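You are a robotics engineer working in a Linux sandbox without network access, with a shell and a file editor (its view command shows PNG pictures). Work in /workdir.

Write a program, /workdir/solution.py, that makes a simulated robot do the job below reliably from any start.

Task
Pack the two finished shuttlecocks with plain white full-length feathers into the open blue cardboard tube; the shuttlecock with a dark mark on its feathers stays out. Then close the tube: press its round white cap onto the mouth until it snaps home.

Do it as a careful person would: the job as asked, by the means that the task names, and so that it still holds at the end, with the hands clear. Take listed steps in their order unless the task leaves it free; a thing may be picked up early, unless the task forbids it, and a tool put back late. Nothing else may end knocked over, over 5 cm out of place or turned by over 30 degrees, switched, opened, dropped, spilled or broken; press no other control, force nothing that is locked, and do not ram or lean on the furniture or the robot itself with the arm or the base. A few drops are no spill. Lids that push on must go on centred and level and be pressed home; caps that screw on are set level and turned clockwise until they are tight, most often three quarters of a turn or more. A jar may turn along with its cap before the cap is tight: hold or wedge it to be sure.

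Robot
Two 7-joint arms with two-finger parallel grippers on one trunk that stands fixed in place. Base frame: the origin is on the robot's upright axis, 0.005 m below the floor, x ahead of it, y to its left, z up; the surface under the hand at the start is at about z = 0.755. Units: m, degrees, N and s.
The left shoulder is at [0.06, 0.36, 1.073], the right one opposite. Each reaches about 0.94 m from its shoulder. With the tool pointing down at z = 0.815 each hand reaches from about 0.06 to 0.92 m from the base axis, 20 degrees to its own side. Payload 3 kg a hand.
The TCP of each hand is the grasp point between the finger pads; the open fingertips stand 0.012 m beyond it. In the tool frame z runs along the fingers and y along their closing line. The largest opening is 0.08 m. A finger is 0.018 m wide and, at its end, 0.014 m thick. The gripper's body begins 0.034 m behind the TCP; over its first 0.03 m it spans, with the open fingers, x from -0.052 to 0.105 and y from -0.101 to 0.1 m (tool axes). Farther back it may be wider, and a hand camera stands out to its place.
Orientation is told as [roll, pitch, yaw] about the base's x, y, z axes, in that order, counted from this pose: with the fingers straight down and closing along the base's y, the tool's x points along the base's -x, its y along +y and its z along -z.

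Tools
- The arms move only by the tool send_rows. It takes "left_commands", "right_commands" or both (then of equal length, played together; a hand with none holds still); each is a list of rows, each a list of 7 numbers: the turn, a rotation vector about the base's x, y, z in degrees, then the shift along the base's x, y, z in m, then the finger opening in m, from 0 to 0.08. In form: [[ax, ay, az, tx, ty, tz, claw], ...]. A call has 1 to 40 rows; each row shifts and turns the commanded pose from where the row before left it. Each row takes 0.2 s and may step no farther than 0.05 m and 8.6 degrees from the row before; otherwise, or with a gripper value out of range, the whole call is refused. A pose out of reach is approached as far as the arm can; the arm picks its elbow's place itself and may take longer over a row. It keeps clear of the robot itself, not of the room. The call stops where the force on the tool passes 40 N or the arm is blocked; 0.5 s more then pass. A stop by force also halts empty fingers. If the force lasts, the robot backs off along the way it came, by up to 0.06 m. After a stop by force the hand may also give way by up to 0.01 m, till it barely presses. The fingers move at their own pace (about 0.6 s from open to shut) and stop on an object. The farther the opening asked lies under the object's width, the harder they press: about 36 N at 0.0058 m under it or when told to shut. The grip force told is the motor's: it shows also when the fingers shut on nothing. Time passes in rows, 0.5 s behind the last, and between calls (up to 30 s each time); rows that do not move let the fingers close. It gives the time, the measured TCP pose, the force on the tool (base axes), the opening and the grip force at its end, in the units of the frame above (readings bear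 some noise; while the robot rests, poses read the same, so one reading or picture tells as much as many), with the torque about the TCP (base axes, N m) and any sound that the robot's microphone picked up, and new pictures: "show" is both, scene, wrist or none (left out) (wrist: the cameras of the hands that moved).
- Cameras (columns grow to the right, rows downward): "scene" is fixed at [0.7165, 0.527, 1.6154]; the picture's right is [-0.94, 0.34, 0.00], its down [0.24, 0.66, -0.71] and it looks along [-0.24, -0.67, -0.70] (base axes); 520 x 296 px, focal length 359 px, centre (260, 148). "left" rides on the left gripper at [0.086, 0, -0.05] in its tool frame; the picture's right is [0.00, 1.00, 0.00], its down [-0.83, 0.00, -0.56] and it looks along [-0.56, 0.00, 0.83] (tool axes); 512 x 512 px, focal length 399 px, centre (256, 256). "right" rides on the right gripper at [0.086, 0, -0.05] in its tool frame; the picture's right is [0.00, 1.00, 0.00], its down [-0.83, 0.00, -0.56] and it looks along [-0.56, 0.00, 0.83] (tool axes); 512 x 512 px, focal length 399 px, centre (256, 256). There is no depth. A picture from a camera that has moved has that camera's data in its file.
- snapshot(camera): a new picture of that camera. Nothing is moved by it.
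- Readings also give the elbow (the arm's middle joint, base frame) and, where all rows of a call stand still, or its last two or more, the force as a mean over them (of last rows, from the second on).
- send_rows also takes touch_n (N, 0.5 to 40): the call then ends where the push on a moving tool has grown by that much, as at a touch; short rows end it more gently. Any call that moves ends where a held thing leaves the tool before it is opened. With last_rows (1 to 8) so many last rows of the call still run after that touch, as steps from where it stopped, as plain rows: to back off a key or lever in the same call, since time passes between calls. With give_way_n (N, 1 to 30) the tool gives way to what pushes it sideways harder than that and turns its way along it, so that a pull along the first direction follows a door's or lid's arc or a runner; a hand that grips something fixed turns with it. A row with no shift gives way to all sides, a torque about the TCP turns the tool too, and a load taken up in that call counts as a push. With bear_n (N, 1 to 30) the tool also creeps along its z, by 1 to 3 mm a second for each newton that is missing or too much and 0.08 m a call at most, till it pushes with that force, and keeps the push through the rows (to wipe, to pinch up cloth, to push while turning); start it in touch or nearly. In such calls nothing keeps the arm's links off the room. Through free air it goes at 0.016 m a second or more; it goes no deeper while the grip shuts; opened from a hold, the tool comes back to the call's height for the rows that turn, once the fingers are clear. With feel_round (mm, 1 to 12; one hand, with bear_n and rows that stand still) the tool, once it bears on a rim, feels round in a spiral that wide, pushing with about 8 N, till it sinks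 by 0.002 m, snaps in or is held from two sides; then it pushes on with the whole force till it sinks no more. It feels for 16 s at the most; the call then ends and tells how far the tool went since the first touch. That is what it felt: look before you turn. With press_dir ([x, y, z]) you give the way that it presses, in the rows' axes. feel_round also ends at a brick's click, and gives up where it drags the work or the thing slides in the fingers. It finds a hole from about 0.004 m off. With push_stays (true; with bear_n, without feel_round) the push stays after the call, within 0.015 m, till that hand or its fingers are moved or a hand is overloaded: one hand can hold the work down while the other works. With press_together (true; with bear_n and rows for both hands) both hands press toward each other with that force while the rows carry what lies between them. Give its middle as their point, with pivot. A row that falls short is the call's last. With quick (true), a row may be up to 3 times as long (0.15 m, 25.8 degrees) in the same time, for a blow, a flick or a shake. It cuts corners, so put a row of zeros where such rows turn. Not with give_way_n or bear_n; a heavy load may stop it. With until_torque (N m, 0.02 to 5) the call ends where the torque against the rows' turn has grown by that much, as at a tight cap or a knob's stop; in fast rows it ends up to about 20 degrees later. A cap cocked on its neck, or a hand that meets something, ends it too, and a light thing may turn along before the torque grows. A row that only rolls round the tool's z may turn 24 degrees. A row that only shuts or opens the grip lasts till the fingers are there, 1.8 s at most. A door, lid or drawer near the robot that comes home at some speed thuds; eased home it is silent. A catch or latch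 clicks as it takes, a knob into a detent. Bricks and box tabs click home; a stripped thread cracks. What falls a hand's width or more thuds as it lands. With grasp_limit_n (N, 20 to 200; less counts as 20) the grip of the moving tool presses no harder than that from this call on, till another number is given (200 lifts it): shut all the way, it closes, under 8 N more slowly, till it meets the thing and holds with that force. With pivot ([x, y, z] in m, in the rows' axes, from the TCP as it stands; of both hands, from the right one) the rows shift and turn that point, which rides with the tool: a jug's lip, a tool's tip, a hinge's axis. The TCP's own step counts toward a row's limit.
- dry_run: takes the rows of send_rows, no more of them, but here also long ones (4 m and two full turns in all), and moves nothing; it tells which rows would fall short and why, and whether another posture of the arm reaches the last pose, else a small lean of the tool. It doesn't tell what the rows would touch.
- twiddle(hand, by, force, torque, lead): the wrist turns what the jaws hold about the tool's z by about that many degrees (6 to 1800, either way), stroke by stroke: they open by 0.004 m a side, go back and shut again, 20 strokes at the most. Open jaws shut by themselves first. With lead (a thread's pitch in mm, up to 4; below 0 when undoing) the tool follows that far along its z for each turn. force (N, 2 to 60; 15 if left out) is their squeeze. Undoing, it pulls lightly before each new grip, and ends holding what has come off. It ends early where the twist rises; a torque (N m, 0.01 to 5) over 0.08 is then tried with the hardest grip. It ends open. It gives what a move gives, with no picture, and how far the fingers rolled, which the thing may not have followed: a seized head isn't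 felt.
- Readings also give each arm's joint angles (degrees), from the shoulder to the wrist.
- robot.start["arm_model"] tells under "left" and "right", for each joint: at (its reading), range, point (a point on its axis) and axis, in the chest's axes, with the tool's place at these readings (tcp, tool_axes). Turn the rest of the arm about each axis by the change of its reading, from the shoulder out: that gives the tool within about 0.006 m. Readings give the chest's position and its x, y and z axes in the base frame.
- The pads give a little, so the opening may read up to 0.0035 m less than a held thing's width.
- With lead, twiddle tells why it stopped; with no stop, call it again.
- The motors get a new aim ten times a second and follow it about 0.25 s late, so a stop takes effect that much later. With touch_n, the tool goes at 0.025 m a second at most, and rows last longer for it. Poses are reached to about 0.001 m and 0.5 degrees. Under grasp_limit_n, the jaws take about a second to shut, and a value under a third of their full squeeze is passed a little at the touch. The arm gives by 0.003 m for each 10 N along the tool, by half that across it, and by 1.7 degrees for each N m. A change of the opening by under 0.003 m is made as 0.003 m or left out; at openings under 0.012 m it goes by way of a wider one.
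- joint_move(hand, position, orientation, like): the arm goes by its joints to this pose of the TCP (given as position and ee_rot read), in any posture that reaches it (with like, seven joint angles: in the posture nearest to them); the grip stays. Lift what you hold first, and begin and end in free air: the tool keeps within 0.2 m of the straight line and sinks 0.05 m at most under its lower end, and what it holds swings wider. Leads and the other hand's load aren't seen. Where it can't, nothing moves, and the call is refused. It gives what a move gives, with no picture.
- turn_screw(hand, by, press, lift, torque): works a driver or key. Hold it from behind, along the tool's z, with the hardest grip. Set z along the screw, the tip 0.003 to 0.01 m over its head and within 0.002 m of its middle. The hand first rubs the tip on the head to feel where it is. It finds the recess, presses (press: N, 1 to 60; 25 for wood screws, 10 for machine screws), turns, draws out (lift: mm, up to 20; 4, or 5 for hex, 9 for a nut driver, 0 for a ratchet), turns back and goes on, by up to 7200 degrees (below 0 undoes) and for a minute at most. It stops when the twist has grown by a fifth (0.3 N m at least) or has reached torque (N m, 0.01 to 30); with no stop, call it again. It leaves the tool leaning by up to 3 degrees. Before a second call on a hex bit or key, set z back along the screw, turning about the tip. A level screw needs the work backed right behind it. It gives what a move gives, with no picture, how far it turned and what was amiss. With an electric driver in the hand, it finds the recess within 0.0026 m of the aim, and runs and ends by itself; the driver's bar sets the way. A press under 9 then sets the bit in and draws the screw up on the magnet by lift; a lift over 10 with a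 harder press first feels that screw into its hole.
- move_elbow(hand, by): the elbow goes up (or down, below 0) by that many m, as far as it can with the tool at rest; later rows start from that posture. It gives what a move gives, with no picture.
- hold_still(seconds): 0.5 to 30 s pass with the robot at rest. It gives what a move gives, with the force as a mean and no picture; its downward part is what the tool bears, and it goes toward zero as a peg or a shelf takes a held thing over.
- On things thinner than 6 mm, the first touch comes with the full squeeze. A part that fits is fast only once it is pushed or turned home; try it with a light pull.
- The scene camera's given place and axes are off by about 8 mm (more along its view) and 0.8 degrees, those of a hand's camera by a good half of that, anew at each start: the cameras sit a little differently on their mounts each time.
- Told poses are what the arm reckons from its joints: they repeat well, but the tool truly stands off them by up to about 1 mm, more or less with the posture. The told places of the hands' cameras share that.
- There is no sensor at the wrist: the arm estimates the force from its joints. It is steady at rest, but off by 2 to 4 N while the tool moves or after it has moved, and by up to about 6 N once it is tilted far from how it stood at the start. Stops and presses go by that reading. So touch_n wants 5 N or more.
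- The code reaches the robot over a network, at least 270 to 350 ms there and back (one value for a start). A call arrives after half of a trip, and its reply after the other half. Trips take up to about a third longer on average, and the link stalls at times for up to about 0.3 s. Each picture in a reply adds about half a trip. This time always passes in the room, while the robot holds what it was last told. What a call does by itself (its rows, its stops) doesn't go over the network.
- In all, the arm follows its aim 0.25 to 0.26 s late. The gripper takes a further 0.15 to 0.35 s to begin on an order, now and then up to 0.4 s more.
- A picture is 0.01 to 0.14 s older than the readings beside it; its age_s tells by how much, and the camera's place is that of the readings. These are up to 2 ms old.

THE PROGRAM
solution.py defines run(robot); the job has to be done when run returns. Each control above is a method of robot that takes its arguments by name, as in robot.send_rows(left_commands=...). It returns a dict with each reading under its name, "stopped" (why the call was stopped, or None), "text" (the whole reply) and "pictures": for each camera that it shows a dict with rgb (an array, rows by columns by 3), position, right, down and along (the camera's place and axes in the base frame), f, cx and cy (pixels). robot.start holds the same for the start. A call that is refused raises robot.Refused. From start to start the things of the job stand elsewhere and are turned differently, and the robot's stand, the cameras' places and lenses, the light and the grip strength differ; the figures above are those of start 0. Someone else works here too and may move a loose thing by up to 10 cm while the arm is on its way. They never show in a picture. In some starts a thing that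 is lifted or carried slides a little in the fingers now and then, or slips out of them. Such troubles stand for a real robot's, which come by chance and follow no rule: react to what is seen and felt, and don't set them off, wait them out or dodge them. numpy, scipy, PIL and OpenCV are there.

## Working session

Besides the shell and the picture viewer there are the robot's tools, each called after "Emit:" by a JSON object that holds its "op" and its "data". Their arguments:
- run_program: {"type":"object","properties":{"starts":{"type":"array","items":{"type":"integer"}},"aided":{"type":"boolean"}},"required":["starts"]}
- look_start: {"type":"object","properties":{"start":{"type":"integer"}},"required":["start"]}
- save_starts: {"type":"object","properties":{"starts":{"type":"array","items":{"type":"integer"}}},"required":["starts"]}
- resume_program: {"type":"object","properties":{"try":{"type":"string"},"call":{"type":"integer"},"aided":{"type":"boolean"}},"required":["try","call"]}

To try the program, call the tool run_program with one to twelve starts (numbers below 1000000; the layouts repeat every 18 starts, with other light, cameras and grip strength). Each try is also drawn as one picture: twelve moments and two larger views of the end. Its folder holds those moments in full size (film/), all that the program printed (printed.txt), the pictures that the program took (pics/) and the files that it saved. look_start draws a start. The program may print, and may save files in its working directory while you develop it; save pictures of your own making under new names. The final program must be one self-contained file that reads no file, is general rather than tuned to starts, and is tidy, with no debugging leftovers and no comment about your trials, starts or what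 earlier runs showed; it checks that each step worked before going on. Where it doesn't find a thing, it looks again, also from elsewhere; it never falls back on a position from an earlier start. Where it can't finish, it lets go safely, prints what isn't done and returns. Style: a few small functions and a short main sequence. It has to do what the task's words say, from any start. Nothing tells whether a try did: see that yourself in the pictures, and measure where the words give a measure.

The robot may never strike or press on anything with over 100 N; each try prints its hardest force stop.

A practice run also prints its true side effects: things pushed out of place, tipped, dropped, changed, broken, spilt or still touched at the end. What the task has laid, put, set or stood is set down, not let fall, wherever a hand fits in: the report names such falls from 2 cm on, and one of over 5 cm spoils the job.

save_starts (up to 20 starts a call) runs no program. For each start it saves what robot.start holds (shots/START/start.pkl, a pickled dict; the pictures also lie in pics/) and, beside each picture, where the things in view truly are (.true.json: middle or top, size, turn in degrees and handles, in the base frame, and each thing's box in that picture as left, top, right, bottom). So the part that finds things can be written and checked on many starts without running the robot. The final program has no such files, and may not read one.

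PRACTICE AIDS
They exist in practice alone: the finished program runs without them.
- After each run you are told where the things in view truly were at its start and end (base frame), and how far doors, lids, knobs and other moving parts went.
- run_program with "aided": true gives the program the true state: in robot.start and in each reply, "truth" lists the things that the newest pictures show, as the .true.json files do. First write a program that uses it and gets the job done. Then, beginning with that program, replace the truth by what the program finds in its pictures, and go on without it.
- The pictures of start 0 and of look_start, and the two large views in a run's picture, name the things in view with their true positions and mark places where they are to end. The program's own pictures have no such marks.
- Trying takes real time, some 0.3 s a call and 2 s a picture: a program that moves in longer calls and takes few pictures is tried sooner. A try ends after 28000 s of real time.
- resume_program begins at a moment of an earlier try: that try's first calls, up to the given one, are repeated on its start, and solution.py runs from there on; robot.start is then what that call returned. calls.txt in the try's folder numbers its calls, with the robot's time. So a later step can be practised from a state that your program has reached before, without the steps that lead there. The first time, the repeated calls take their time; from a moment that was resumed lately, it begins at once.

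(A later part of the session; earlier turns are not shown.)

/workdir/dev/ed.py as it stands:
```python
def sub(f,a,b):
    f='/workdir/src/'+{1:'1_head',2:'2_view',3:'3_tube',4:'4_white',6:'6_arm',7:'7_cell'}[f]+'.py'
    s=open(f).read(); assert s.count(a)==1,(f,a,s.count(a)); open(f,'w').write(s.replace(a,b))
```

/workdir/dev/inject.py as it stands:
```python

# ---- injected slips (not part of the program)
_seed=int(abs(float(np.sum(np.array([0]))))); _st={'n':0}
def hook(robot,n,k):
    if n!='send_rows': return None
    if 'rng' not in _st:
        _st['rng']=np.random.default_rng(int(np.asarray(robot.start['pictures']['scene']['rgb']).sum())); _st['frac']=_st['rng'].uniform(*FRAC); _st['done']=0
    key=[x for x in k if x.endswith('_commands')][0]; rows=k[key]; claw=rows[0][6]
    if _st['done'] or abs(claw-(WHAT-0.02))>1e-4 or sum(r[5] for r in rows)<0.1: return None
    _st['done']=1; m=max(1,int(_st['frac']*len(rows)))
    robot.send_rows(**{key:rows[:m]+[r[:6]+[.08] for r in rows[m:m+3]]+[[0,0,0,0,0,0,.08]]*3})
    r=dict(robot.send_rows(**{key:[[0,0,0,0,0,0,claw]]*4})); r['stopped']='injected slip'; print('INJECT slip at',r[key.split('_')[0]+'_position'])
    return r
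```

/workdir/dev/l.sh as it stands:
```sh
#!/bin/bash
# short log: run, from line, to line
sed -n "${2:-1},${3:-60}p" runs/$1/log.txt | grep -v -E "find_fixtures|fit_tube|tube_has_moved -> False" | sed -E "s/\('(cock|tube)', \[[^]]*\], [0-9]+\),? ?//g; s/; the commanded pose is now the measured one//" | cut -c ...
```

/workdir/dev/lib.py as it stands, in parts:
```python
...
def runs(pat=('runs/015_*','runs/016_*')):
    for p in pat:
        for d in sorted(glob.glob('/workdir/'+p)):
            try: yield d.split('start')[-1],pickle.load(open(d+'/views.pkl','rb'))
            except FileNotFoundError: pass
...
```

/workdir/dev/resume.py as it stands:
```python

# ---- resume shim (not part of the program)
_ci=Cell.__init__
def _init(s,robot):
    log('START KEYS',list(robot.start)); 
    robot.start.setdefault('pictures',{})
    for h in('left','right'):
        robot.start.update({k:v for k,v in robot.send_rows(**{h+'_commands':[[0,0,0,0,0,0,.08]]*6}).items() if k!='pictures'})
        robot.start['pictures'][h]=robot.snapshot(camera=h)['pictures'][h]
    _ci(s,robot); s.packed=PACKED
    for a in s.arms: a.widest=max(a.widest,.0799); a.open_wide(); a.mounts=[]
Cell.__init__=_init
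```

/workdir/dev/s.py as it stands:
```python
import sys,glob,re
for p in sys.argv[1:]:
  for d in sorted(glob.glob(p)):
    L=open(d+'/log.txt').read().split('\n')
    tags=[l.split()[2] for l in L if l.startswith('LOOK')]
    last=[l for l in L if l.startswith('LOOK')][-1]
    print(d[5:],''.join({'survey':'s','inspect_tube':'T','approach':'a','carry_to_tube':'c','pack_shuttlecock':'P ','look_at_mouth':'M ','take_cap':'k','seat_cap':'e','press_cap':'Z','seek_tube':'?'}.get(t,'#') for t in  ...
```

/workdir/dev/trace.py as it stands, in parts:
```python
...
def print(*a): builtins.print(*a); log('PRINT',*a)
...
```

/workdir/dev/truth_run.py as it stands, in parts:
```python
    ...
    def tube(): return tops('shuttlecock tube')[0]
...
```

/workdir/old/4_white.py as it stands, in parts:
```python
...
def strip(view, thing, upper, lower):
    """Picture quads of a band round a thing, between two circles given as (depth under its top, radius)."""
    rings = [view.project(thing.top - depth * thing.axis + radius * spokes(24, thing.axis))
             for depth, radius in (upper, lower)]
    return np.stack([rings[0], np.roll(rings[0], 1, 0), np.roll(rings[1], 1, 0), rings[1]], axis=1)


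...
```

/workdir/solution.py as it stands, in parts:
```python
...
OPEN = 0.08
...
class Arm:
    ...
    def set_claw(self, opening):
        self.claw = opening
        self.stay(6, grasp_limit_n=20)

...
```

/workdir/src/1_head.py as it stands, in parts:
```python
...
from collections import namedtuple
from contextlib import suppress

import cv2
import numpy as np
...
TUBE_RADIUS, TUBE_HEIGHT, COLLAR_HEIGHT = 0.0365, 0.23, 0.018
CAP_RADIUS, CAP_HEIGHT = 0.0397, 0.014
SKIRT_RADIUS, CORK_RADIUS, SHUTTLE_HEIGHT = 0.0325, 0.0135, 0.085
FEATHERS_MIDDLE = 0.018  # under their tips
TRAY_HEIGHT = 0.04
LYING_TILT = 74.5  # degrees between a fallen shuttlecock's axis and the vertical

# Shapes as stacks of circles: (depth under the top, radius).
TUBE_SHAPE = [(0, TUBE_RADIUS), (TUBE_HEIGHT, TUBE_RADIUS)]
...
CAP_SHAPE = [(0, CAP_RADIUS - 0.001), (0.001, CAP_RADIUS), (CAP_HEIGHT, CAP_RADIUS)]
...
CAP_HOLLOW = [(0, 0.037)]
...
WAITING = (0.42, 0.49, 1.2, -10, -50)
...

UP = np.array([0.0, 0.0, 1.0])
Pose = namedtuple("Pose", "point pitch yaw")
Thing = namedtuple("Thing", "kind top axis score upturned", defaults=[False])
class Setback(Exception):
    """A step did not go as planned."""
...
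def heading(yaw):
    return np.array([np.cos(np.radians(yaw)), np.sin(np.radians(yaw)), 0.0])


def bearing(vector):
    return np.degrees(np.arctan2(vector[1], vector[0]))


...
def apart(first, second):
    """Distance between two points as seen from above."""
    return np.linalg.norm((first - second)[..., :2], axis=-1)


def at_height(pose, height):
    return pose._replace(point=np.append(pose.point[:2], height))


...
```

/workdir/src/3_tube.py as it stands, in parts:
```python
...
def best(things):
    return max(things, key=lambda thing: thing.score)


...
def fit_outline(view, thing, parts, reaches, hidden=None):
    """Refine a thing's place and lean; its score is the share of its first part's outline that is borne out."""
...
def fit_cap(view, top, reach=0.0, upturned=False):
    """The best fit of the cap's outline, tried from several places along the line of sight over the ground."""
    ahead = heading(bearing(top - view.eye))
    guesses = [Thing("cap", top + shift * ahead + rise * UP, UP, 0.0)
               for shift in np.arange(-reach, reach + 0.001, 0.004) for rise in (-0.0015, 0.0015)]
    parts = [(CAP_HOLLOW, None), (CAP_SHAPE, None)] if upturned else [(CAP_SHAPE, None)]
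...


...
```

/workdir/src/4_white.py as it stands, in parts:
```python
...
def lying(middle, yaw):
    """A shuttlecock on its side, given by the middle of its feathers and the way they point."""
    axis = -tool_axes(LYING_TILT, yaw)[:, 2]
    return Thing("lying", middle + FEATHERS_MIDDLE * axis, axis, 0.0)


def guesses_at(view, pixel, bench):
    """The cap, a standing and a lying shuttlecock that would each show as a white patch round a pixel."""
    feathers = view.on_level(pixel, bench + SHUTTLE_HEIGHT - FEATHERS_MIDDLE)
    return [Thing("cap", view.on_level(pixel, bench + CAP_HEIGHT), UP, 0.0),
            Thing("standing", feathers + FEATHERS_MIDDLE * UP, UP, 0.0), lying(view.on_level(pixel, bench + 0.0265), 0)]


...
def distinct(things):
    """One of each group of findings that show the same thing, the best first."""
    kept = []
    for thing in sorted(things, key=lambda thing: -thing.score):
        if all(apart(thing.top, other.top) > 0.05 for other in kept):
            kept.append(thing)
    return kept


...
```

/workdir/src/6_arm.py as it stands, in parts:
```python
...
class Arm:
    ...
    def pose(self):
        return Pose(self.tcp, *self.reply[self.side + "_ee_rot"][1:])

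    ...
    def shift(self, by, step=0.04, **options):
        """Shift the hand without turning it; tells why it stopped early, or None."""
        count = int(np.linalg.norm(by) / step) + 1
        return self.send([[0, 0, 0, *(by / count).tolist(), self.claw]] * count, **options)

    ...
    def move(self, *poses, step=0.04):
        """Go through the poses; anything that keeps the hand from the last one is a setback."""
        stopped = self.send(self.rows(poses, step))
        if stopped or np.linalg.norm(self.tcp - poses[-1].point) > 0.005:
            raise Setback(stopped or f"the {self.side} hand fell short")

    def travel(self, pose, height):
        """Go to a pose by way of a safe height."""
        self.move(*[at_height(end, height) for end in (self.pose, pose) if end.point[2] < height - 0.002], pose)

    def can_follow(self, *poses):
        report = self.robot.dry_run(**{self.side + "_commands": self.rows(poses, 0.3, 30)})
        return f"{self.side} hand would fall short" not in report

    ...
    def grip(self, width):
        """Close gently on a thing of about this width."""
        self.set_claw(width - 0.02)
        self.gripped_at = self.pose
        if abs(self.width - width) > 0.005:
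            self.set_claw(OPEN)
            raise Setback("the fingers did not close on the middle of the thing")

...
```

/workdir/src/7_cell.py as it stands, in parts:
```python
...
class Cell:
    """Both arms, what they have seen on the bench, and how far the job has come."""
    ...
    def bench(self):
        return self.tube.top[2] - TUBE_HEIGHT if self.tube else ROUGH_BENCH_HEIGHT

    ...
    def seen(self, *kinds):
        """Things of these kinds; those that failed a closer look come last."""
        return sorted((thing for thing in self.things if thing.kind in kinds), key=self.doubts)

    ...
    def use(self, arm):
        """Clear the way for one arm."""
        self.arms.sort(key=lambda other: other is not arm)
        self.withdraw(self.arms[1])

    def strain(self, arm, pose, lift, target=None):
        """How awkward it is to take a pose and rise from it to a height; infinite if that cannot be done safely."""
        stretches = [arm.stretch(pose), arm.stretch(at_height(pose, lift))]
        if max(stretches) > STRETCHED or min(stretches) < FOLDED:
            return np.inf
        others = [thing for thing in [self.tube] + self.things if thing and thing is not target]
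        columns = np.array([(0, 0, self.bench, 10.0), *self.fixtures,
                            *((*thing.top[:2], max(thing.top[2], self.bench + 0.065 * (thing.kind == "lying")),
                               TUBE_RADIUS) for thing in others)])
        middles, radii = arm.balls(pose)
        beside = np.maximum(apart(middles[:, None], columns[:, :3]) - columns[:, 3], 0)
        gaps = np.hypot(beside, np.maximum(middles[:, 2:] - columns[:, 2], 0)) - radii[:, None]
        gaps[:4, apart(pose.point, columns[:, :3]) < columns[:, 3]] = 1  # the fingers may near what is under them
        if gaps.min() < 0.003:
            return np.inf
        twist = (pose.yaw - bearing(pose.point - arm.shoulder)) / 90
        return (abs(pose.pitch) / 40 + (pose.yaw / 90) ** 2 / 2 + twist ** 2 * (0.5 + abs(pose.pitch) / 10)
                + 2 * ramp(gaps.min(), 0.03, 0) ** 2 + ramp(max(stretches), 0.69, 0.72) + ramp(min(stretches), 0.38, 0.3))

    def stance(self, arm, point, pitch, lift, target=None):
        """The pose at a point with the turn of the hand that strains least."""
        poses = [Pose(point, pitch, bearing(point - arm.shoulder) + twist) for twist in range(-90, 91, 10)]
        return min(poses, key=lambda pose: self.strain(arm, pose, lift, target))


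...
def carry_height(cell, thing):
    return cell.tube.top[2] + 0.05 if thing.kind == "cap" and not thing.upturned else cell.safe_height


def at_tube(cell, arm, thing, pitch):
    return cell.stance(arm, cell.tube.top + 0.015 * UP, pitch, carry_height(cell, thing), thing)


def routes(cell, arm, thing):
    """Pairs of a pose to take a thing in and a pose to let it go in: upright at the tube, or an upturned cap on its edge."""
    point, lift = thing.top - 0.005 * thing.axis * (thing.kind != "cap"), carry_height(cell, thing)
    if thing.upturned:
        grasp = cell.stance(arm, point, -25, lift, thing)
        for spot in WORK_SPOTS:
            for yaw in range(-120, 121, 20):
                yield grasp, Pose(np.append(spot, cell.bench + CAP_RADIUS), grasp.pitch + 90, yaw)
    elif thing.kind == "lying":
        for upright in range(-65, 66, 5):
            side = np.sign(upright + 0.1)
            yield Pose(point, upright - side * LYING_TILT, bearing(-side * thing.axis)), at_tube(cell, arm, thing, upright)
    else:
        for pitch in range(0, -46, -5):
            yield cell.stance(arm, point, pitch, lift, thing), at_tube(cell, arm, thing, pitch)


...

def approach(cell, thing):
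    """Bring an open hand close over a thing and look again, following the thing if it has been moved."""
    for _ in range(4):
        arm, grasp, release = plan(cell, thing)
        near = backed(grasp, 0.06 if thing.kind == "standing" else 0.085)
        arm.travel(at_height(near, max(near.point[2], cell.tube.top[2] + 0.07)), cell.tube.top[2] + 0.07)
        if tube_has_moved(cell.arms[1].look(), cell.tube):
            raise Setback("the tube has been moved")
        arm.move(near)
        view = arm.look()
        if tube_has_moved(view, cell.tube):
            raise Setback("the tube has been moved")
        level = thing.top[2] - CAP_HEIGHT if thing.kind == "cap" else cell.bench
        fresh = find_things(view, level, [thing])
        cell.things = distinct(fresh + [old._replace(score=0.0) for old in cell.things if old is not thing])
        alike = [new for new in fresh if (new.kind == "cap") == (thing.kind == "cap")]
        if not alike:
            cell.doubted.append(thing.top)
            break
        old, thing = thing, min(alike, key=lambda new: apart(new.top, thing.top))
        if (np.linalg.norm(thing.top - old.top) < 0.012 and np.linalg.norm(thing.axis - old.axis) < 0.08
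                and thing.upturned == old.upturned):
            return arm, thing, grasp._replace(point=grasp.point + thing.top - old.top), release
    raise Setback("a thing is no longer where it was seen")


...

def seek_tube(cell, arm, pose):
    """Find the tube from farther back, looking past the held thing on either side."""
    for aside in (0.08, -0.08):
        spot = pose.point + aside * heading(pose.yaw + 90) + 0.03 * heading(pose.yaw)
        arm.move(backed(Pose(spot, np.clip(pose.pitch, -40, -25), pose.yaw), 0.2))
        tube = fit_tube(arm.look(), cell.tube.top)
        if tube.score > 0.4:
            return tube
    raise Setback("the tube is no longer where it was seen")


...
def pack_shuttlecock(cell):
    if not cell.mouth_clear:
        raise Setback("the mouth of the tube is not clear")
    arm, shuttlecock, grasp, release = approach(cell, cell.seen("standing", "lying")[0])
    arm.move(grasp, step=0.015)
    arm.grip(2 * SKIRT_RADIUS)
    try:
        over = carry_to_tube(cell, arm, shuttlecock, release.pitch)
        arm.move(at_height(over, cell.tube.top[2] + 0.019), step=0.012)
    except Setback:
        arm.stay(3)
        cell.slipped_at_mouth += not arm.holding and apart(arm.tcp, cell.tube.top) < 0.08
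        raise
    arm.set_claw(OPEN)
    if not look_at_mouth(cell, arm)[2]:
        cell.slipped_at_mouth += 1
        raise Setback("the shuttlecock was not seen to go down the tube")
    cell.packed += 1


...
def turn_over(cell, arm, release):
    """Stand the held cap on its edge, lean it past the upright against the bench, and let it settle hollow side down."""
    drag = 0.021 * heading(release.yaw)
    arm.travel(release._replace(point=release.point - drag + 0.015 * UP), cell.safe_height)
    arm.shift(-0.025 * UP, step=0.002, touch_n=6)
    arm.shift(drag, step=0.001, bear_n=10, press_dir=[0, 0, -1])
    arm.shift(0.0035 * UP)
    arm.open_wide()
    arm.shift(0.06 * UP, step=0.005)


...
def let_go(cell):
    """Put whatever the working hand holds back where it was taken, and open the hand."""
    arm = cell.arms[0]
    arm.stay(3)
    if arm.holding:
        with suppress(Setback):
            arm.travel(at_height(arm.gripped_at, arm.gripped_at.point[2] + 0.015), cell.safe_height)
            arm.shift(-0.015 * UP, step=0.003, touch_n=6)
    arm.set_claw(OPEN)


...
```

```bash
cd /workdir/dev && python3 - <<'E'
from ed import sub
sub(3,'''    parts = [(CAP_HOLLOW, None), (CAP_SHAPE, None)] if upturned else [(CAP_SHAPE, None)]
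    return best(fit_outline(view, guess, parts, (0.003, 0.002, 0.001, 0.0005)) for guess in guesses)''','''    parts = [(CAP_HOLLOW, None), (CAP_SHAPE, None)]
    return best(fit_outline(view, guess, model, (0.003, 0.002, 0.001, 0.0005))
                for guess in guesses for model in ([parts, parts[1:]] if upturned else [parts[1:]]))''')
sub(1,'WORK_SPOTS = [(x, y) for x in (0.56, 0.62) for y in (-0.1, -0.03, 0.03, 0.1)]  # on the bench between the arms','WORK_SPOTS = [(x, y) for x in (0.55, 0.63) for y in (-0.1, -0.04, 0.02, 0.08, 0.14, 0.2)]  # on the bench between the arms')
sub(1,'FEATHERS_MIDDLE = 0.018  # under their tips','FEATHERS_MIDDLE, CORK_MIDDLE = 0.018, 0.067  # under the feathers\' tips')
sub(4,'if all(apart(thing.top, other.top) > 0.05 for other in kept):','if all(np.linalg.norm(thing.top - other.top) > 0.05 for other in kept):')
sub(7,'''        """Things of these kinds; those that failed a closer look come last."""
        return sorted((thing for thing in self.things if thing.kind in kinds), key=self.doubts)''','''        """Things of these kinds, in that order; those that failed a closer look come last."""
        return sorted((thing for kind in kinds for thing in self.things if thing.kind == kind), key=self.doubts)''')
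sub(7,'''    def strain(self''','''    def obstacles(self, target):
        """All that stands on the bench but the target, as upright columns: x, y, top, radius."""
        return np.array([(*thing.top[:2], max(thing.top[2], self.bench + 0.065 * (thing.kind == "lying")), TUBE_RADIUS)
                         for thing in [self.tube] + self.things if thing and thing is not target] + self.fixtures)

    def free_spots(self, target, height):
        columns = self.obstacles(target)
        spots = [np.append(spot, self.bench + height) for spot in WORK_SPOTS]
        return [spot for spot in spots if min(apart(spot, columns[:, :3]) - columns[:, 3]) > 0.07]

    def strain(self''')
sub(7,'''        others = [thing for thing in [self.tube] + self.things if thing and thing is not target]
        columns = np.array([(0, 0, self.bench, 10.0), *self.fixtures,
                            *((*thing.top[:2], max(thing.top[2], self.bench + 0.065 * (thing.kind == "lying")),
                               TUBE_RADIUS) for thing in others)])
''','''        columns = np.array([(0, 0, self.bench, 10.0), *self.obstacles(target)])
''')
s=open('../src/7_cell.py').read()
a=s.index('def routes('); b=s.index('def approach(')
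s=s[:a]+'''def routes_to_tube(cell, thing):
    """An arm, a pose to take a thing in, and a pose in which it is upright over the tube."""
    point = thing.top - 0.005 * thing.axis * (thing.kind != "cap")
    for arm, pitch in product(cell.arms, range(-50, 51, 5)):
        if thing.kind == "lying":
            side = np.sign(pitch + 0.1)
            yield arm, Pose(point, pitch - side * LYING_TILT, bearing(-side * thing.axis)), at_tube(cell, arm, thing, pitch)
        elif -45 <= pitch <= 0 and not thing.upturned:
            yield arm, cell.stance(arm, point, pitch, carry_height(cell, thing), thing), at_tube(cell, arm, thing, pitch)


def routes_to_bench(cell, thing):
    """The same for standing an upturned cap on its edge, or for laying a shuttlecock by its cork where it is handier."""
    if thing.upturned:
        for arm, spot, yaw in product(cell.arms, cell.free_spots(thing, CAP_RADIUS), range(-120, 121, 20)):
            yield arm, cell.stance(arm, thing.top, -25, cell.safe_height, thing), Pose(spot, 65, yaw)
    places = [lying(spot, yaw) for spot in cell.free_spots(thing, LYING_HEIGHT) for yaw in (-80, -40, 0, 40, 80)]
    if thing.kind == "lying" and places:
        goal = min(places, key=lambda place: min(effort(cell, thing, route) for route in routes_to_tube(cell, place)))
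        for arm, pitch, turn in product(cell.arms, range(-30, 31, 10), (0, 180, 20, -20, 160, 200, 45, -45, 135, 225)):
            yield arm, by_cork(thing, pitch, turn), by_cork(goal, pitch, turn)


def by_cork(shuttlecock, pitch, turn):
    cork = shuttlecock.top - CORK_MIDDLE * shuttlecock.axis
    return Pose(cork + 0.003 * UP, pitch, bearing(heading(bearing(shuttlecock.axis) + turn)))


def effort(cell, thing, route):
    return sum(cell.strain(route[0], pose, carry_height(cell, thing), thing) for pose in route[1:])


def plan(cell, thing):
    """The easiest route for a thing that the arm can follow."""
    lift = carry_height(cell, thing)
    for routes in (routes_to_tube, routes_to_bench):
        possible = [route for route in routes(cell, thing) if effort(cell, thing, route) < np.inf]
        for arm, grasp, release in sorted(possible, key=lambda route: effort(cell, thing, route))[:20]:
            cell.use(arm)
            if arm.can_follow(at_height(grasp, lift), grasp, at_height(grasp, lift), at_height(release, lift), release):
                return arm, grasp, release
    cell.doubted.append(thing.top)
    raise Setback("neither hand can take the next thing to the tube")


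'''+s[b:]
open('../src/7_cell.py','w').write(s)
sub(1,'from contextlib import suppress\n','from contextlib import suppress\nfrom itertools import product\n')
sub(1,"LYING_TILT = 74.5  # degrees between a fallen shuttlecock's axis and the vertical\n","LYING_TILT = 74.5  # degrees between a fallen shuttlecock's axis and the vertical\nLYING_HEIGHT = 0.0265  # of the middle of its feathers\n")
sub(4,'bench + 0.0265','bench + LYING_HEIGHT')
sub(7,'''    arm.move(grasp, step=0.015)
''','''    arm.move(grasp, step=0.015)
    if release.point[2] < cell.tube.top[2]:
        arm.grip(2 * CORK_RADIUS + 0.002)
        set_down(cell, arm, release)
        raise Setback("a fallen shuttlecock had to be laid where the hand can take it")
''')
sub(7,'''def seek_tube(''','''def set_down(cell, arm, pose):
    """Lower the held thing onto the bench."""
    arm.travel(at_height(pose, pose.point[2] + 0.015), cell.safe_height)
    arm.shift(-0.022 * UP, step=0.002, touch_n=6)


def seek_tube(''')
sub(7,'''    arm.travel(release._replace(point=release.point - drag + 0.015 * UP), cell.safe_height)
    arm.shift(-0.025 * UP, step=0.002, touch_n=6)
''','''    set_down(cell, arm, release._replace(point=release.point - drag))
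''')
sub(7,'''            arm.travel(at_height(arm.gripped_at, arm.gripped_at.point[2] + 0.015), cell.safe_height)
            arm.shift(-0.015 * UP, step=0.003, touch_n=6)
''','''            set_down(cell, arm, arm.gripped_at)
''')
E
cd ..; cat > dev/mc.py <<'E'
import sys
from lib import *
from multiprocessing import Pool
st=pickle.load(open(sorted(glob.glob('/workdir/shots/*/start.pkl'))[0],'rb'))
class R: start=st
TUBES=[(.775,-.131),(.857,-.013),(.578,.183),(.657,-.078),(.644,-.099),(.754,-.218),(.796,-.057),(.622,.153),(.71,-.107),(.84,.075),(.731,-.256),(.685,-.02),(.792,.061)]
def one(i):
    rng=np.random.default_rng(i); c=Cell(R); T=np.array([*TUBES[i%len(TUBES)],.98]); c.tube=Thing('tube',T,UP,1)
    c.fixtures=[(max(T[0]+.11,.9)+50,0,3,50)]
    while 1:
        p=np.array([rng.uniform(.45,T[0]),rng.uniform(-.15,.25),.75+.0265]); t=lying(p,rng.uniform(-180,180))
        if apart(p,T)>.07 and apart(t.top,T)>.06 and apart(t.top-.075*t.axis,T)>.05 and (apart(p,T)<.18 or rng.random()<.3): break
    c.things=[t,Thing('cap',np.array([.55,-.15,.764]),UP,1)]; t0=time.process_time()
    d=min(effort(c,t,r) for r in routes_to_tube(c,t)); e=np.inf
    if d==np.inf: e=min([effort(c,t,r) for r in routes_to_bench(c,t)]+[np.inf])
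    return d,e,time.process_time()-t0,apart(p,T),bearing(t.axis),bearing(T-p)
with Pool(2) as P: a=np.array(P.map(one,range(60)))
print('direct',np.mean(a[:,0]<99),'relay',np.mean(a[:,1]<99),'t',a[:,2].max()); print(a[(a[:,:2]>99).all(1)])
E
time python3 dev/mc.py
```

```text
direct 0.8166666666666667 relay 0.18333333333333332 t 5.451537778000002
[]
real	0m25.237s
user	0m47.479s
sys	0m0.090s
```

```bash
cd /workdir && (cat src/*.py dev/trace.py dev/inject.py; echo "WHAT=0.065; FRAC=(0.15,0.75)") > solution.py
```

```text
(no output)
```

Emit:
{"op": "run_program", "data": {"starts": [228,252,253,255,256,257], "aided": true}}

```text
start 228: the program ran to its end; ended at 226 s after 110 calls; force stops 0; side effects: none; picture: runs/043_start228/film.png
truly, at the start (base frame, m): shuttlecock middle [0.648, 0.025, 0.789], turned 66.0 degrees; shuttlecock tube middle [0.71, -0.107, 0.862], turned -30.0 degrees; shuttlecock middle [0.573, -0.08, 0.789], turned 63.0 degrees; feather middle [0.56, -0.316, 0.749], turned -61.0 degrees; feather middle [0.559, -0.425, 0.755], turned 115.0 degrees; feather middle [0.557, -0.434, 0.756], turned 114.0 degrees; feather middle [0.534, -0.414, 0.749], turned 171.0 degrees; feather middle [0.563, -0.433, 0.752], turned 169.0 degrees; feather middle [0.533, -0.456, 0.759], turned 147.0 degrees; feather middle [0.543, -0.475, 0.764], turned 150.0 degrees; feather middle [0.559, -0.466, 0.761], turned -161.0 degrees; feather middle [0.53, -0.429, 0.749], turned 160.0 degrees; feather middle [0.561, -0.448, 0.754], turned 135.0 degrees; feather middle [0.552, -0.454, 0.758], turned 172.0 degrees
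truly, at the end (base frame, m): shuttlecock tube middle [0.71, -0.106, 0.862], turned -30.0 degrees
INJECT slip at [0.6753, -0.1012, 1.0765]
Setback: injected slip
Done: the plain shuttlecocks are in the tube and the cap has snapped home.

start 252: the program ran to its end; ended at 652 s after 226 calls; force stops 1, the hardest at 40 N; side effects: none; picture: runs/043_start252/film.png
truly, at the start (base frame, m): shuttlecock middle [0.488, 0.162, 0.794], turned -38.0 degrees; shuttlecock tube middle [0.775, -0.131, 0.867], turned 76.0 degrees; shuttlecock middle [0.567, -0.033, 0.794], turned -56.0 degrees
truly, at the end (base frame, m): shuttlecock tube middle [0.819, -0.14, 0.867], turned 71.0 degrees; shuttlecock middle [0.733, -0.125, 0.773], turned 67.0 degrees
INJECT slip at [0.7079, -0.0978, 1.0822]
Setback: injected slip
Setback: a fallen shuttlecock had to be laid where the hand can take it
Setback: a fallen shuttlecock had to be laid where the hand can take it
Setback: a fallen shuttlecock had to be laid where the hand can take it
Setback: a fallen shuttlecock had to be laid where the hand can take it
Setback: a fallen shuttlecock had to be laid where the hand can take it
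Setback: a fallen shuttlecock had to be laid where the hand can take it
Setback: a fallen shuttlecock had to be laid where the hand can take it
Setback: a fallen shuttlecock had to be laid where the hand can take it
Setback: a fallen shuttlecock had to be laid where the hand can take it
Not done: 1 of 2 shuttlecocks are packed and the tube is not closed.

start 253: the program ran to its end; ended at 680 s after 231 calls; force stops 0; side effects: none; picture: runs/043_start253/film.png
truly, at the start (base frame, m): shuttlecock middle [0.463, 0.105, 0.784], turned 24.0 degrees; shuttlecock tube middle [0.857, -0.013, 0.857], turned -84.0 degrees; shuttlecock middle [0.772, -0.146, 0.784], turned 131.0 degrees
truly, at the end (base frame, m): shuttlecock middle [0.69, 0.041, 0.762], turned 68.0 degrees; shuttlecock tube middle [0.857, -0.013, 0.857], turned -84.0 degrees
INJECT slip at [0.6793, 0.0417, 1.0712]
Setback: injected slip
Setback: a fallen shuttlecock had to be laid where the hand can take it
Setback: a fallen shuttlecock had to be laid where the hand can take it
Setback: a fallen shuttlecock had to be laid where the hand can take it
Setback: a fallen shuttlecock had to be laid where the hand can take it
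Setback: a fallen shuttlecock had to be laid where the hand can take it
Setback: a fallen shuttlecock had to be laid where the hand can take it
Setback: a fallen shuttlecock had to be laid where the hand can take it
Setback: a fallen shuttlecock had to be laid where the hand can take it
Setback: a fallen shuttlecock had to be laid where the hand can take it
Not done: 1 of 2 shuttlecocks are packed and the tube is not closed.

start 255: the program ran to its end; ended at 237 s after 116 calls; force stops 0; side effects: none; picture: runs/043_start255/film.png
truly, at the start (base frame, m): shuttlecock middle [0.483, 0.223, 0.787], turned -126.0 degrees; shuttlecock tube middle [0.657, -0.078, 0.86], turned -131.0 degrees; shuttlecock middle [0.496, 0.063, 0.787], turned -26.0 degrees
truly, at the end (base frame, m): shuttlecock tube middle [0.657, -0.077, 0.86], turned -131.0 degrees
INJECT slip at [0.4979, 0.0622, 1.073]
Setback: injected slip
Done: the plain shuttlecocks are in the tube and the cap has snapped home.

start 256: the program ran to its end; ended at 198 s after 104 calls; force stops 0; side effects: none; picture: runs/043_start256/film.png
truly, at the start (base frame, m): shuttlecock middle [0.598, 0.12, 0.785], turned 12.0 degrees; shuttlecock tube middle [0.644, -0.099, 0.858], turned 175.0 degrees; shuttlecock middle [0.517, 0.024, 0.785], turned -101.0 degrees
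truly, at the end (base frame, m): shuttlecock tube middle [0.644, -0.098, 0.858], turned 175.0 degrees
INJECT slip at [0.5185, 0.0231, 1.0367]
Setback: injected slip
Done: the plain shuttlecocks are in the tube and the cap has snapped home.

start 257: the program ran to its end; ended at 410 s after 166 calls; force stops 1, the hardest at 46 N; side effects: none; picture: runs/043_start257/film.png
truly, at the start (base frame, m): shuttlecock middle [0.53, 0.206, 0.798], turned -69.0 degrees; shuttlecock tube middle [0.754, -0.218, 0.87], turned 20.0 degrees; shuttlecock middle [0.455, -0.095, 0.798], turned -147.0 degrees
truly, at the end (base frame, m): shuttlecock tube middle [0.76, -0.219, 0.87], turned 19.0 degrees; feather middle [0.521, -0.53, 0.774], turned 169.0 degrees; feather middle [0.523, -0.513, 0.773], turned 151.0 degrees; feather middle [0.494, -0.516, 0.766], turned -129.0 degrees; feather middle [0.512, -0.493, 0.767], turned 147.0 degrees; feather middle [0.545, -0.532, 0.774], turned 178.0 degrees; feather middle [0.539, -0.503, 0.77], turned -160.0 degrees; feather middle [0.524, -0.54, 0.768], turned 120.0 degrees; feather middle [0.499, -0.495, 0.757], turned 180.0 degrees; feather middle [0.501, -0.515, 0.758], turned -174.0 degrees; feather middle [0.531, -0.491, 0.766], turned 172.0 degrees; feather middle [0.547, -0.529, 0.77], turned 145.0 degrees; feather middle [0.558, -0.524, 0.772], turned 166.0 degrees; feather middle [0.505, -0.527, 0.759], turned -176.0 degrees; feather middle [0.509, -0.467, 0.758], turned 161.0 degrees
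INJECT slip at [0.6545, -0.1765, 1.0857]
Setback: injected slip
Setback: a fallen shuttlecock had to be laid where the hand can take it
Setback: a fallen shuttlecock had to be laid where the hand can take it
Setback: a fallen shuttlecock had to be laid where the hand can take it
Done: the plain shuttlecocks are in the tube and the cap has snapped home.
```

```bash
cd /workdir && for s in 253 252 257; do n=$(grep -n -m1 -E "had to be laid" runs/043_start$s/log.txt | cut -d: -f1); dev/l.sh 043_start$s $((n-12)) $((n+45)) | grep -v -E "survey (left|right)|seating|see_tube|inspect_tube|approach (left|right) P\(\[4[12]|find_things"| cut -c1-230; echo; done; grep -h -B3 "passed its limit" runs/043_*/log.txt | cut -c1-200
```

```text
   survey -> [<lying [715.7, 37.7, 772.3] ax[0.93, -0.25] 1.04>, <cap [661.5, -147.5, 755.0] ax[0.0, 0.0] 0.94>]
None dry_run ['every row is in reach']
   plan -> [left, P([653.3, 54.4, 757.4],0,5), P([513.8, 50.4, 757.4],0,-20)]
LOOK 16 approach left P([653.0, 54.9, 842.3],0,5) 0.08 [(' cap', [0.66, -0.149, 0.749], 0)]
   approach -> [left, <lying [715.4, 34.8, 772.3] ax[0.93, -0.25] 0.96>, P([653.0, 51.5, 757.4],0,5), P([513.8, 50.4, 757.4],0,-20)]
138.8 send_rows ["stopped in row 11 (left hand): the force on the tool changed by as much as was asked; the commanded pose now lies on the row's line, as far along as the tool got"]
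PRINT Setback: a fallen shuttlecock had to be laid where the hand can take it
148.7 send_rows ["stopped in row 12 (left hand): the force on the tool changed by as much as was asked; the commanded pose now lies on the row's line, as far along as the tool got"]
   survey -> [<lying [724.3, 58.2, 773.3] ax[0.96, 0.05] 1.02>, <cap [659.9, -147.4, 756.0] ax[0.0, 0.0] 0.94>]
None dry_run ['every row is in reach']
   plan -> [left, P([659.8, 54.9, 758.4],0,3), P([513.8, 50.4, 758.4],0,-40)]
LOOK 21 approach left P([659.7, 54.6, 843.9],-0,3) 0.08 [(' cap', [0.66, -0.149, 0.749], 0)]
   approach -> [left, <lying [722.7, 57.5, 773.3] ax[0.96, 0.08] 0.95>, P([658.3, 54.1, 758.4],0,3), P([513.8, 50.4, 758.4],0,-40)]
202.7 send_rows ["stopped in row 11 (left hand): the force on the tool changed by as much as was asked; the commanded pose now lies on the row's line, as far along as the tool got"]
PRINT Setback: a fallen shuttlecock had to be laid where the hand can take it
212.8 send_rows ["stopped in row 12 (left hand): the force on the tool changed by as much as was asked; the commanded pose now lies on the row's line, as far along as the tool got"]
   survey -> [<lying [726.8, 60.6, 773.5] ax[0.96, 0.03] 1.03>, <cap [661.5, -147.5, 756.2] ax[0.0, 0.0] 0.94>]
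None dry_run ['every row is in reach']
   plan -> [left, P([662.3, 58.4, 758.6],0,2), P([513.8, 50.4, 758.6],0,-40)]
LOOK 26 approach left P([662.9, 57.9, 843.6],-0,2) 0.0798 [(' cap', [0.66, -0.149, 0.749], 0)]
   approach -> [left, <lying [725.3, 59.1, 773.5] ax[0.96, 0.07] 0.91>, P([660.8, 56.8, 758.6],0,2), P([513.8, 50.4, 758.6],0,-40)]
265.1 send_rows ["stopped in row 11 (left hand): the force on the tool changed by as much as was asked; the commanded pose now lies on the row's line, as far along as the tool got"]
PRINT Setback: a fallen shuttlecock had to be laid where the hand can take it
275.2 send_rows ["stopped in row 11 (left hand): the force on the tool changed by as much as was asked; the commanded pose now lies on the row's line, as far along as the tool got"]

   survey -> [<lying [726.8, -124.6, 783.2] ax[0.77, -0.58] 1.04>, <cap [580.3, -145.9, 765.9] ax[0.0, 0.0] 0.96>]
None dry_run ['every row is in reach']
   plan -> [right, P([675.2, -85.7, 768.3],-10,-17), P([513.8, -70.4, 768.3],-10,60)]
LOOK 16 approach right P([661.3, -81.8, 852.5],-10,-17) 0.08 [(' cap', [0.578, -0.148, 0.759], 0)]
   approach -> [right, <lying [724.7, -127.4, 783.2] ax[0.77, -0.58] 0.88>, P([673.1, -88.5, 768.3],-10,-17), P([513.8, -70.4, 768.3],-10,60)]
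144.2 send_rows ["stopped in row 11 (right hand): the force on the tool changed by as much as was asked; the commanded pose now lies on the row's line, as far along as the tool got"]
PRINT Setback: a fallen shuttlecock had to be laid where the hand can take it
154.7 send_rows ["stopped in row 10 (right hand): the force on the tool changed by as much as was asked; the commanded pose now lies on the row's line, as far along as the tool got"]
   survey -> [<lying [745.3, -109.9, 783.3] ax[0.92, -0.28] 0.98>, <cap [580.3, -146.0, 766.0] ax[0.0, 0.0] 0.96>]
None dry_run ['every row is in reach']
   plan -> [left, P([683.6, -91.1, 768.4],-20,-62), P([513.8, -70.4, 768.4],-20,-5)]
LOOK 21 approach left P([670.3, -65.7, 848.5],-20,-62) 0.08 [(' cap', [0.578, -0.148, 0.759], 0)]
   approach -> [left, <lying [740.9, -106.7, 783.3] ax[0.93, -0.25] 0.85>, P([679.2, -87.8, 768.4],-20,-62), P([513.8, -70.4, 768.4],-20,-5)]
204.4 send_rows ["stopped in row 12 (left hand): the force on the tool changed by as much as was asked; the commanded pose now lies on the row's line, as far along as the tool got"]
PRINT Setback: a fallen shuttlecock had to be laid where the hand can take it
214.5 send_rows ["stopped in row 11 (left hand): the force on the tool changed by as much as was asked; the commanded pose now lies on the row's line, as far along as the tool got"]
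   survey -> [<lying [732.7, -138.1, 784.4] ax[0.64, -0.72] 1.07>, <cap [580.4, -146.0, 767.1] ax[0.0, 0.0] 0.96>]
None dry_run ['every row is in reach']
   plan -> [right, P([689.5, -90.1, 769.5],0,-28), P([513.8, -70.4, 769.5],0,60)]
LOOK 26 approach right P([689.3, -90.0, 854.2],0,-28) 0.08 [(' cap', [0.578, -0.148, 0.759], 0)]
   approach -> [right, <lying [728.7, -141.4, 784.4] ax[0.64, -0.72] 0.94>, P([685.5, -93.4, 769.5],0,-28), P([513.8, -70.4, 769.5],0,60)]
263.7 send_rows ["stopped in row 12 (right hand): the force on the tool changed by as much as was asked; the commanded pose now lies on the row's line, as far along as the tool got"]
PRINT Setback: a fallen shuttlecock had to be laid where the hand can take it
274.6 send_rows ["stopped in row 11 (right hand): the force on the tool changed by as much as was asked; the commanded pose now lies on the row's line, as far along as the tool got"]

   survey -> [<lying [695.9, -216.5, 785.5] ax[0.81, -0.52] 1.02>, <cap [579.2, -258.5, 768.2] ax[0.0, 0.0] 0.93>]
None dry_run ['every row is in reach']
   plan -> [right, P([641.8, -181.3, 770.6],0,-13), P([513.8, -70.4, 770.6],0,60)]
LOOK 16 approach right P([641.4, -181.4, 855.1],0,-13) 0.0799 [(' cap', [0.582, -0.258, 0.762], 0)]
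   approach -> [right, <lying [698.5, -218.5, 785.5] ax[0.79, -0.55] 0.93>, P([644.3, -183.3, 770.6],0,-13), P([513.8, -70.4, 770.6],0,60)]
132.4 send_rows ['stopped in row 3 (right hand): the held thing left the tool']
141.7 send_rows ["stopped in row 12 (right hand): the force on the tool changed by as much as was asked; the commanded pose now lies on the row's line, as far along as the tool got"]
PRINT Setback: a fallen shuttlecock had to be laid where the hand can take it
152.4 send_rows ["stopped in row 12 (right hand): the force on the tool changed by as much as was asked; the commanded pose now lies on the row's line, as far along as the tool got"]
   survey -> [<lying [711.2, -198.4, 786.4] ax[0.94, -0.2] 0.98>, <cap [577.8, -258.3, 769.1] ax[0.0, 0.0] 0.93>]
None dry_run ['every row is in reach']
   plan -> [right, P([648.1, -184.9, 771.5],0,-12), P([513.8, -70.4, 771.5],0,40)]
LOOK 21 approach right P([647.9, -185.4, 857.3],0,-12) 0.0799 [(' cap', [0.582, -0.258, 0.762], 0)]
   approach -> [right, <lying [714.0, -198.1, 786.4] ax[0.94, -0.2] 0.89>, P([650.8, -184.7, 771.5],0,-12), P([513.8, -70.4, 771.5],0,40)]
209.3 send_rows ["stopped in row 11 (right hand): the force on the tool changed by as much as was asked; the commanded pose now lies on the row's line, as far along as the tool got"]
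PRINT Setback: a fallen shuttlecock had to be laid where the hand can take it
219.5 send_rows ["stopped in row 11 (right hand): the force on the tool changed by as much as was asked; the commanded pose now lies on the row's line, as far along as the tool got"]
   survey -> [<lying [715.5, -196.3, 786.3] ax[0.95, -0.17] 0.94>, <cap [577.9, -258.2, 769.0] ax[0.0, 0.0] 0.94>]
None dry_run ['every row is in reach']
   plan -> [right, P([651.9, -185.1, 771.4],-10,-10), P([513.8, -70.4, 771.4],-10,40)]
LOOK 26 approach right P([637.6, -182.5, 855.3],-10,-10) 0.0795 [(' cap', [0.582, -0.258, 0.762], 0)]
   approach -> [right, <lying [718.8, -195.6, 786.3] ax[0.95, -0.17] 0.92>, P([655.2, -184.4, 771.4],-10,-10), P([513.8, -70.4, 771.4],-10,40)]
275.6 send_rows ["stopped in row 11 (right hand): the force on the tool changed by as much as was asked; the commanded pose now lies on the row's line, as far along as the tool got"]
PRINT Setback: a fallen shuttlecock had to be laid where the hand can take it
282.4 send_rows ['stopped in row 20 (right hand): the force on the tool passed its limit at 46 N (the readings are from after the stop)']
289.0 send_rows ['heard: thud']

   tube_has_moved -> False
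   find_things -> [<lying [762.2, -154.3, 784.5] ax[0.79, -0.55] 0.95>]
   approach -> [right, <lying [762.2, -154.3, 784.5] ax[0.79, -0.55] 0.95>, P([708.1, -119.2, 769.6],0,-13), P([513.8, -70.4, 769.6],0,60)]
624.3 send_rows ['stopped in row 1 (right hand): the force on the tool passed its limit at 40 N (the readings are from after the stop); the commanded pose is now the measured one']
--
   approach -> [right, <lying [718.8, -195.6, 786.3] ax[0.95, -0.17] 0.92>, P([655.2, -184.4, 771.4],-10,-10), P([513.8, -70.4, 771.4],-10,40)]
275.6 send_rows ["stopped in row 11 (right hand): the force on the tool changed by as much as was asked; the commanded pose now lies on the row's line, as far along as the tool got"]
PRINT Setback: a fallen shuttlecock had to be laid where the hand can take it
282.4 send_rows ['stopped in row 20 (right hand): the force on the tool passed its limit at 46 N (the readings are from after the stop); the commanded pose is now the measured one']
```

```bash
cd /workdir/dev && python3 - <<'E'
from ed import sub
sub(7,'''        set_down(cell, arm, release)
        raise''','''        set_down(cell, arm, release)
        arm.set_claw(OPEN)
        raise''')
sub(7,'def routes_to_bench(cell, thing):','def routes_to_bench(cell, thing, skew):')
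sub(7,'(0, 180, 20, -20, 160, 200, 45, -45, 135, 225)','{skew, -skew, 180 + skew, 180 - skew}')
sub(7,'''    for routes in (routes_to_tube, routes_to_bench):
        possible = [route for route in routes(cell, thing) if''','''    for routes in [routes_to_tube(cell, thing)] + [routes_to_bench(cell, thing, skew) for skew in (0, 25, 45)]:
        possible = [route for route in routes if''')
E
cd ..; (cat src/*.py dev/trace.py dev/resume.py; echo "PACKED=1") > solution.py; for s in 252 253 257; do python3 - $s <<'E'
import sys
L=[l for l in open(f'/workdir/runs/043_start{sys.argv[1]}/calls.txt') if 'snapshot' in l]; print(L[12].strip())
E
done; python3 dev/s.py 'runs/043_*' 'runs/042_*' | cut -c1-90
```

```text
44 94.0 s snapshot
44 97.0 s snapshot
44 90.9 s snapshot
043_start228 ssTaassTaacM ssTaacM ssTaakkceeeeeeM  ['thud', 'snap']
043_start252 ssTaassTaacM ssTaassTaassTaassTaassTaassTaassTaassTaassTaa ['thud']
043_start253 ssTaassTaacM ssTaassTaassTaassTaassTaassTaassTaassTaassTaa ['thud']
043_start255 ssTaassTaacM ssTaacM ssTaakkceeeeeeM  ['snap']
043_start256 ssTaassTaacM ssTaacM ssTaakkceeeM  ['snap']
043_start257 ssTaassTaacM ssTaassTaassTaassTaacM ssTaakkceeeeM  ['thud', 'snap']
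042_start220 ssTaassTssTssssssssaacM ssTssssssssaacM ssTaakkceeeeeeeM  ['snap']
042_start222 ssTaassTaacM ssTaacM ssTaakkceeeeeeM  ['thud', 'snap']
042_start228 ssTaassTssssssssaassTssTssssssssssTssssssssssTssssssssssTssssssssssTsssssssss
042_start251 ssTaassTaacM ssTaacM ssTaakkceeeeeeeM  ['thud', 'thud', 'snap']
042_start252 ssTaassTssTssssssssaacM ssTssssssssssTssssssssssTssssssssssTssssssssssTssssss
042_start253 ssTaassTssTssssssssaacM ssTssssssssssTssssssssssTssssssssssTssssssssssTssssss
042_start254 ssTaassTaacM ssTaacM ssTaakkcceeeeM  ['snap']
042_start255 ssTaassTssTssssssssaacM ssTssssssssssTssssssssssTssssssssssTssssssssssTssssss
042_start256 ssTaassTssTssssssssaacssTssssssssaacssTssssssssaacssTssssssssaacssTssssssssaa
042_start257 ssTaassTssTssssssssaacM ssTssssssssssTssssssssssTssssssssssTssssssssssTssssss
042_start258 ssTaassTssTssssssssaacM ssTssssssssaacM ssTaakkceeeM  ['thud', 'snap']
042_start259 ssTaassTaacM ssTaacM ssTaakkceeeM  ['thud', 'snap']
```

Emit:
{"op": "resume_program", "data": {"try": "043_start252", "call": 42, "aided": true}}

```text
start 252: the program ran to its end; ended at 301 s after 90 calls; force stops 0; side effects: none; picture: runs/044_start252/film.png
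truly, at the start (base frame, m): shuttlecock middle [0.488, 0.162, 0.794], turned -38.0 degrees; shuttlecock tube middle [0.775, -0.131, 0.867], turned 76.0 degrees; shuttlecock middle [0.567, -0.033, 0.794], turned -56.0 degrees
truly, at the end (base frame, m): shuttlecock tube middle [0.776, -0.131, 0.867], turned 76.0 degrees
Setback: a fallen shuttlecock had to be laid where the hand can take it
Done: the plain shuttlecocks are in the tube and the cap has snapped home.
```

Emit:
{"op": "resume_program", "data": {"try": "043_start253", "call": 42, "aided": true}}

```text
start 253: the program ran to its end; ended at 437 s after 145 calls; force stops 0; side effects: none; picture: runs/045_start253/film.png
truly, at the start (base frame, m): shuttlecock middle [0.463, 0.105, 0.784], turned 24.0 degrees; shuttlecock tube middle [0.857, -0.013, 0.857], turned -84.0 degrees; shuttlecock middle [0.772, -0.146, 0.784], turned 131.0 degrees
truly, at the end (base frame, m): shuttlecock tube middle [0.857, -0.013, 0.857], turned -84.0 degrees
Setback: a thing is no longer where it was seen
Setback: a fallen shuttlecock had to be laid where the hand can take it
Done: the plain shuttlecocks are in the tube and the cap has snapped home.
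```

Emit:
{"op": "resume_program", "data": {"try": "043_start257", "call": 42, "aided": true}}

```text
start 257: the program ran to its end; ended at 298 s after 92 calls; force stops 0; side effects: none; picture: runs/046_start257/film.png
truly, at the start (base frame, m): shuttlecock middle [0.53, 0.206, 0.798], turned -69.0 degrees; shuttlecock tube middle [0.754, -0.218, 0.87], turned 20.0 degrees; shuttlecock middle [0.455, -0.095, 0.798], turned -147.0 degrees
truly, at the end (base frame, m): shuttlecock tube middle [0.755, -0.218, 0.87], turned 20.0 degrees; feather middle [0.521, -0.53, 0.774], turned 169.0 degrees; feather middle [0.523, -0.513, 0.773], turned 151.0 degrees; feather middle [0.494, -0.516, 0.766], turned -129.0 degrees; feather middle [0.512, -0.493, 0.767], turned 147.0 degrees; feather middle [0.545, -0.532, 0.774], turned 178.0 degrees; feather middle [0.539, -0.503, 0.77], turned -160.0 degrees; feather middle [0.524, -0.54, 0.768], turned 120.0 degrees; feather middle [0.547, -0.529, 0.77], turned 145.0 degrees; feather middle [0.531, -0.491, 0.766], turned 172.0 degrees; feather middle [0.499, -0.495, 0.757], turned 180.0 degrees; feather middle [0.501, -0.515, 0.758], turned -174.0 degrees; feather middle [0.558, -0.524, 0.772], turned 166.0 degrees; feather middle [0.505, -0.527, 0.759], turned -176.0 degrees; feather middle [0.509, -0.467, 0.758], turned 161.0 degrees; feather middle [0.544, -0.515, 0.765], turned -164.0 degrees
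Setback: a fallen shuttlecock had to be laid where the hand can take it
Done: the plain shuttlecocks are in the tube and the cap has snapped home.
```

```bash
cd /workdir && cat > dev/moved.py <<'E'
import sys
from lib import *
n=0
for s,L in runs(sys.argv[1:]):
    seen={}; t=''; n+=1
    for k,o in enumerate(L[:22]):
        if o['tag']=='take_cap': break
        for q in o['truth']:
            c=np.array(q['centre']); P=seen.setdefault(q['name'],[])
            if q['name']=='shuttlecock' and (c[2]>.81 or q['tilt']>10 or min([apart(c,p) for p in seen.get('shuttlecock tube',[])]+[1])<.02): continue
            if all(apart(c,p)>.006 for p in P):
                P.append(c)
                if len(P)>(2 if q['name']=='shuttlecock' else 1): t+=f" [{k} {q['name']} {P}]"
    if t: print(s,t)
print(n)
E
python3 dev/moved.py 'runs/01[5-9]_*' 'runs/02[245]_*'; grep -n -B4 -m1 "no longer" runs/045_start253/log.txt | cut -c1-200
```

```text
1  [12 tube cap [array([ 0.66, -0.15,  0.75]), array([ 0.86, -0.01,  1.01])]]
13  [12 tube cap [array([ 0.68, -0.05,  0.77]), array([0.61, 0.18, 1.03])]]
5  [12 tube cap [array([ 0.58, -0.26,  0.76]), array([ 0.75, -0.22,  1.03])]]
9  [12 tube cap [array([ 0.62, -0.11,  0.75]), array([0.82, 0.02, 1.02])]]
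0  [12 tube cap [array([ 0.58, -0.15,  0.76]), array([ 0.78, -0.13,  1.03])]]
10  [12 tube cap [array([ 0.63, -0.1 ,  0.76]), array([0.66, 0.12, 1.03])]]
11  [12 tube cap [array([ 0.51, -0.11,  0.76]), array([0.79, 0.06, 1.03])]]
12  [12 tube cap [array([ 0.57, -0.18,  0.75]), array([ 0.71, -0.11,  1.02])]]
14  [12 tube cap [array([ 0.57, -0.09,  0.75]), array([ 0.69, -0.02,  1.02])]]
15  [12 tube cap [array([ 0.66, -0.07,  0.75]), array([0.72, 0.04, 1.02])]]
16  [11 tube cap [array([ 0.66, -0.14,  0.75]), array([ 0.67, -0.15,  0.75])]] [12 tube cap [array([ 0.66, -0.14,  0.75]), array([ 0.67, -0.15,  0.75]), array([0.85, 0.07, 1.02])]] [13 tube cap [array([ 0.66, -0.14,  0.75]), array([ 0.67, -0.15,  0.75]), array([0.85, 0.07, 1.02]), array([0.84, 0.08, 0.99])]]
2  [12 tube cap [array([ 0.52, -0.04,  0.76]), array([0.58, 0.18, 1.02])]]
3  [12 tube cap [array([ 0.52, -0.12,  0.75]), array([ 0.66, -0.08,  1.02])]]
4  [12 tube cap [array([ 0.51, -0.12,  0.76]), array([ 0.65, -0.1 ,  1.03])]]
6  [12 tube cap [array([ 0.67, -0.11,  0.75]), array([ 0.8 , -0.06,  1.02])]]
8  [12 tube cap [array([ 0.56, -0.12,  0.76]), array([0.78, 0.03, 1.02])]]
101  [12 tube cap [array([ 0.51, -0.11,  0.75]), array([0.79, 0.06, 1.01])]]
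102  [12 tube cap [array([ 0.57, -0.18,  0.75]), array([ 0.71, -0.11,  1.01])]]
103  [12 tube cap [array([ 0.68, -0.05,  0.75]), array([0.61, 0.18, 1.01])]]
104  [12 tube cap [array([ 0.57, -0.09,  0.75]), array([ 0.69, -0.02,  1.02])]]
105  [12 tube cap [array([ 0.66, -0.07,  0.77]), array([0.72, 0.04, 1.03])]]
106  [12 tube cap [array([ 0.66, -0.14,  0.76]), array([0.84, 0.07, 1.02])]]
107  [12 tube cap [array([ 0.6 , -0.27,  0.77]), array([ 0.73, -0.26,  1.03])]]
108  [12 tube cap [array([ 0.58, -0.15,  0.75]), array([ 0.78, -0.13,  1.01])]]
109  [12 tube cap [array([ 0.66, -0.15,  0.75]), array([ 0.86, -0.01,  1.01])]]
110  [12 tube cap [array([ 0.52, -0.04,  0.76]), array([0.58, 0.18, 1.03])]]
111  [12 tube cap [array([ 0.52, -0.12,  0.77]), array([ 0.66, -0.08,  1.03])]]
112  [12 tube cap [array([ 0.51, -0.12,  0.75]), array([ 0.65, -0.1 ,  1.02])]]
56
14-   tube_has_moved -> False
15-LOOK 4 approach left P([653.0, 54.3, 842.6],0,-15) 0.08 [('cock', [0.674, 0.045, 0.763], 74), ('tube', [0.857, -0.013, 0.857], 0), ('cock', [0.853, -0.015, 0.788], 6), (' cap', [0.66, -0.149, 0.749
16-   tube_has_moved -> False
17-   find_things -> []
18:PRINT Setback: a thing is no longer where it was seen
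```

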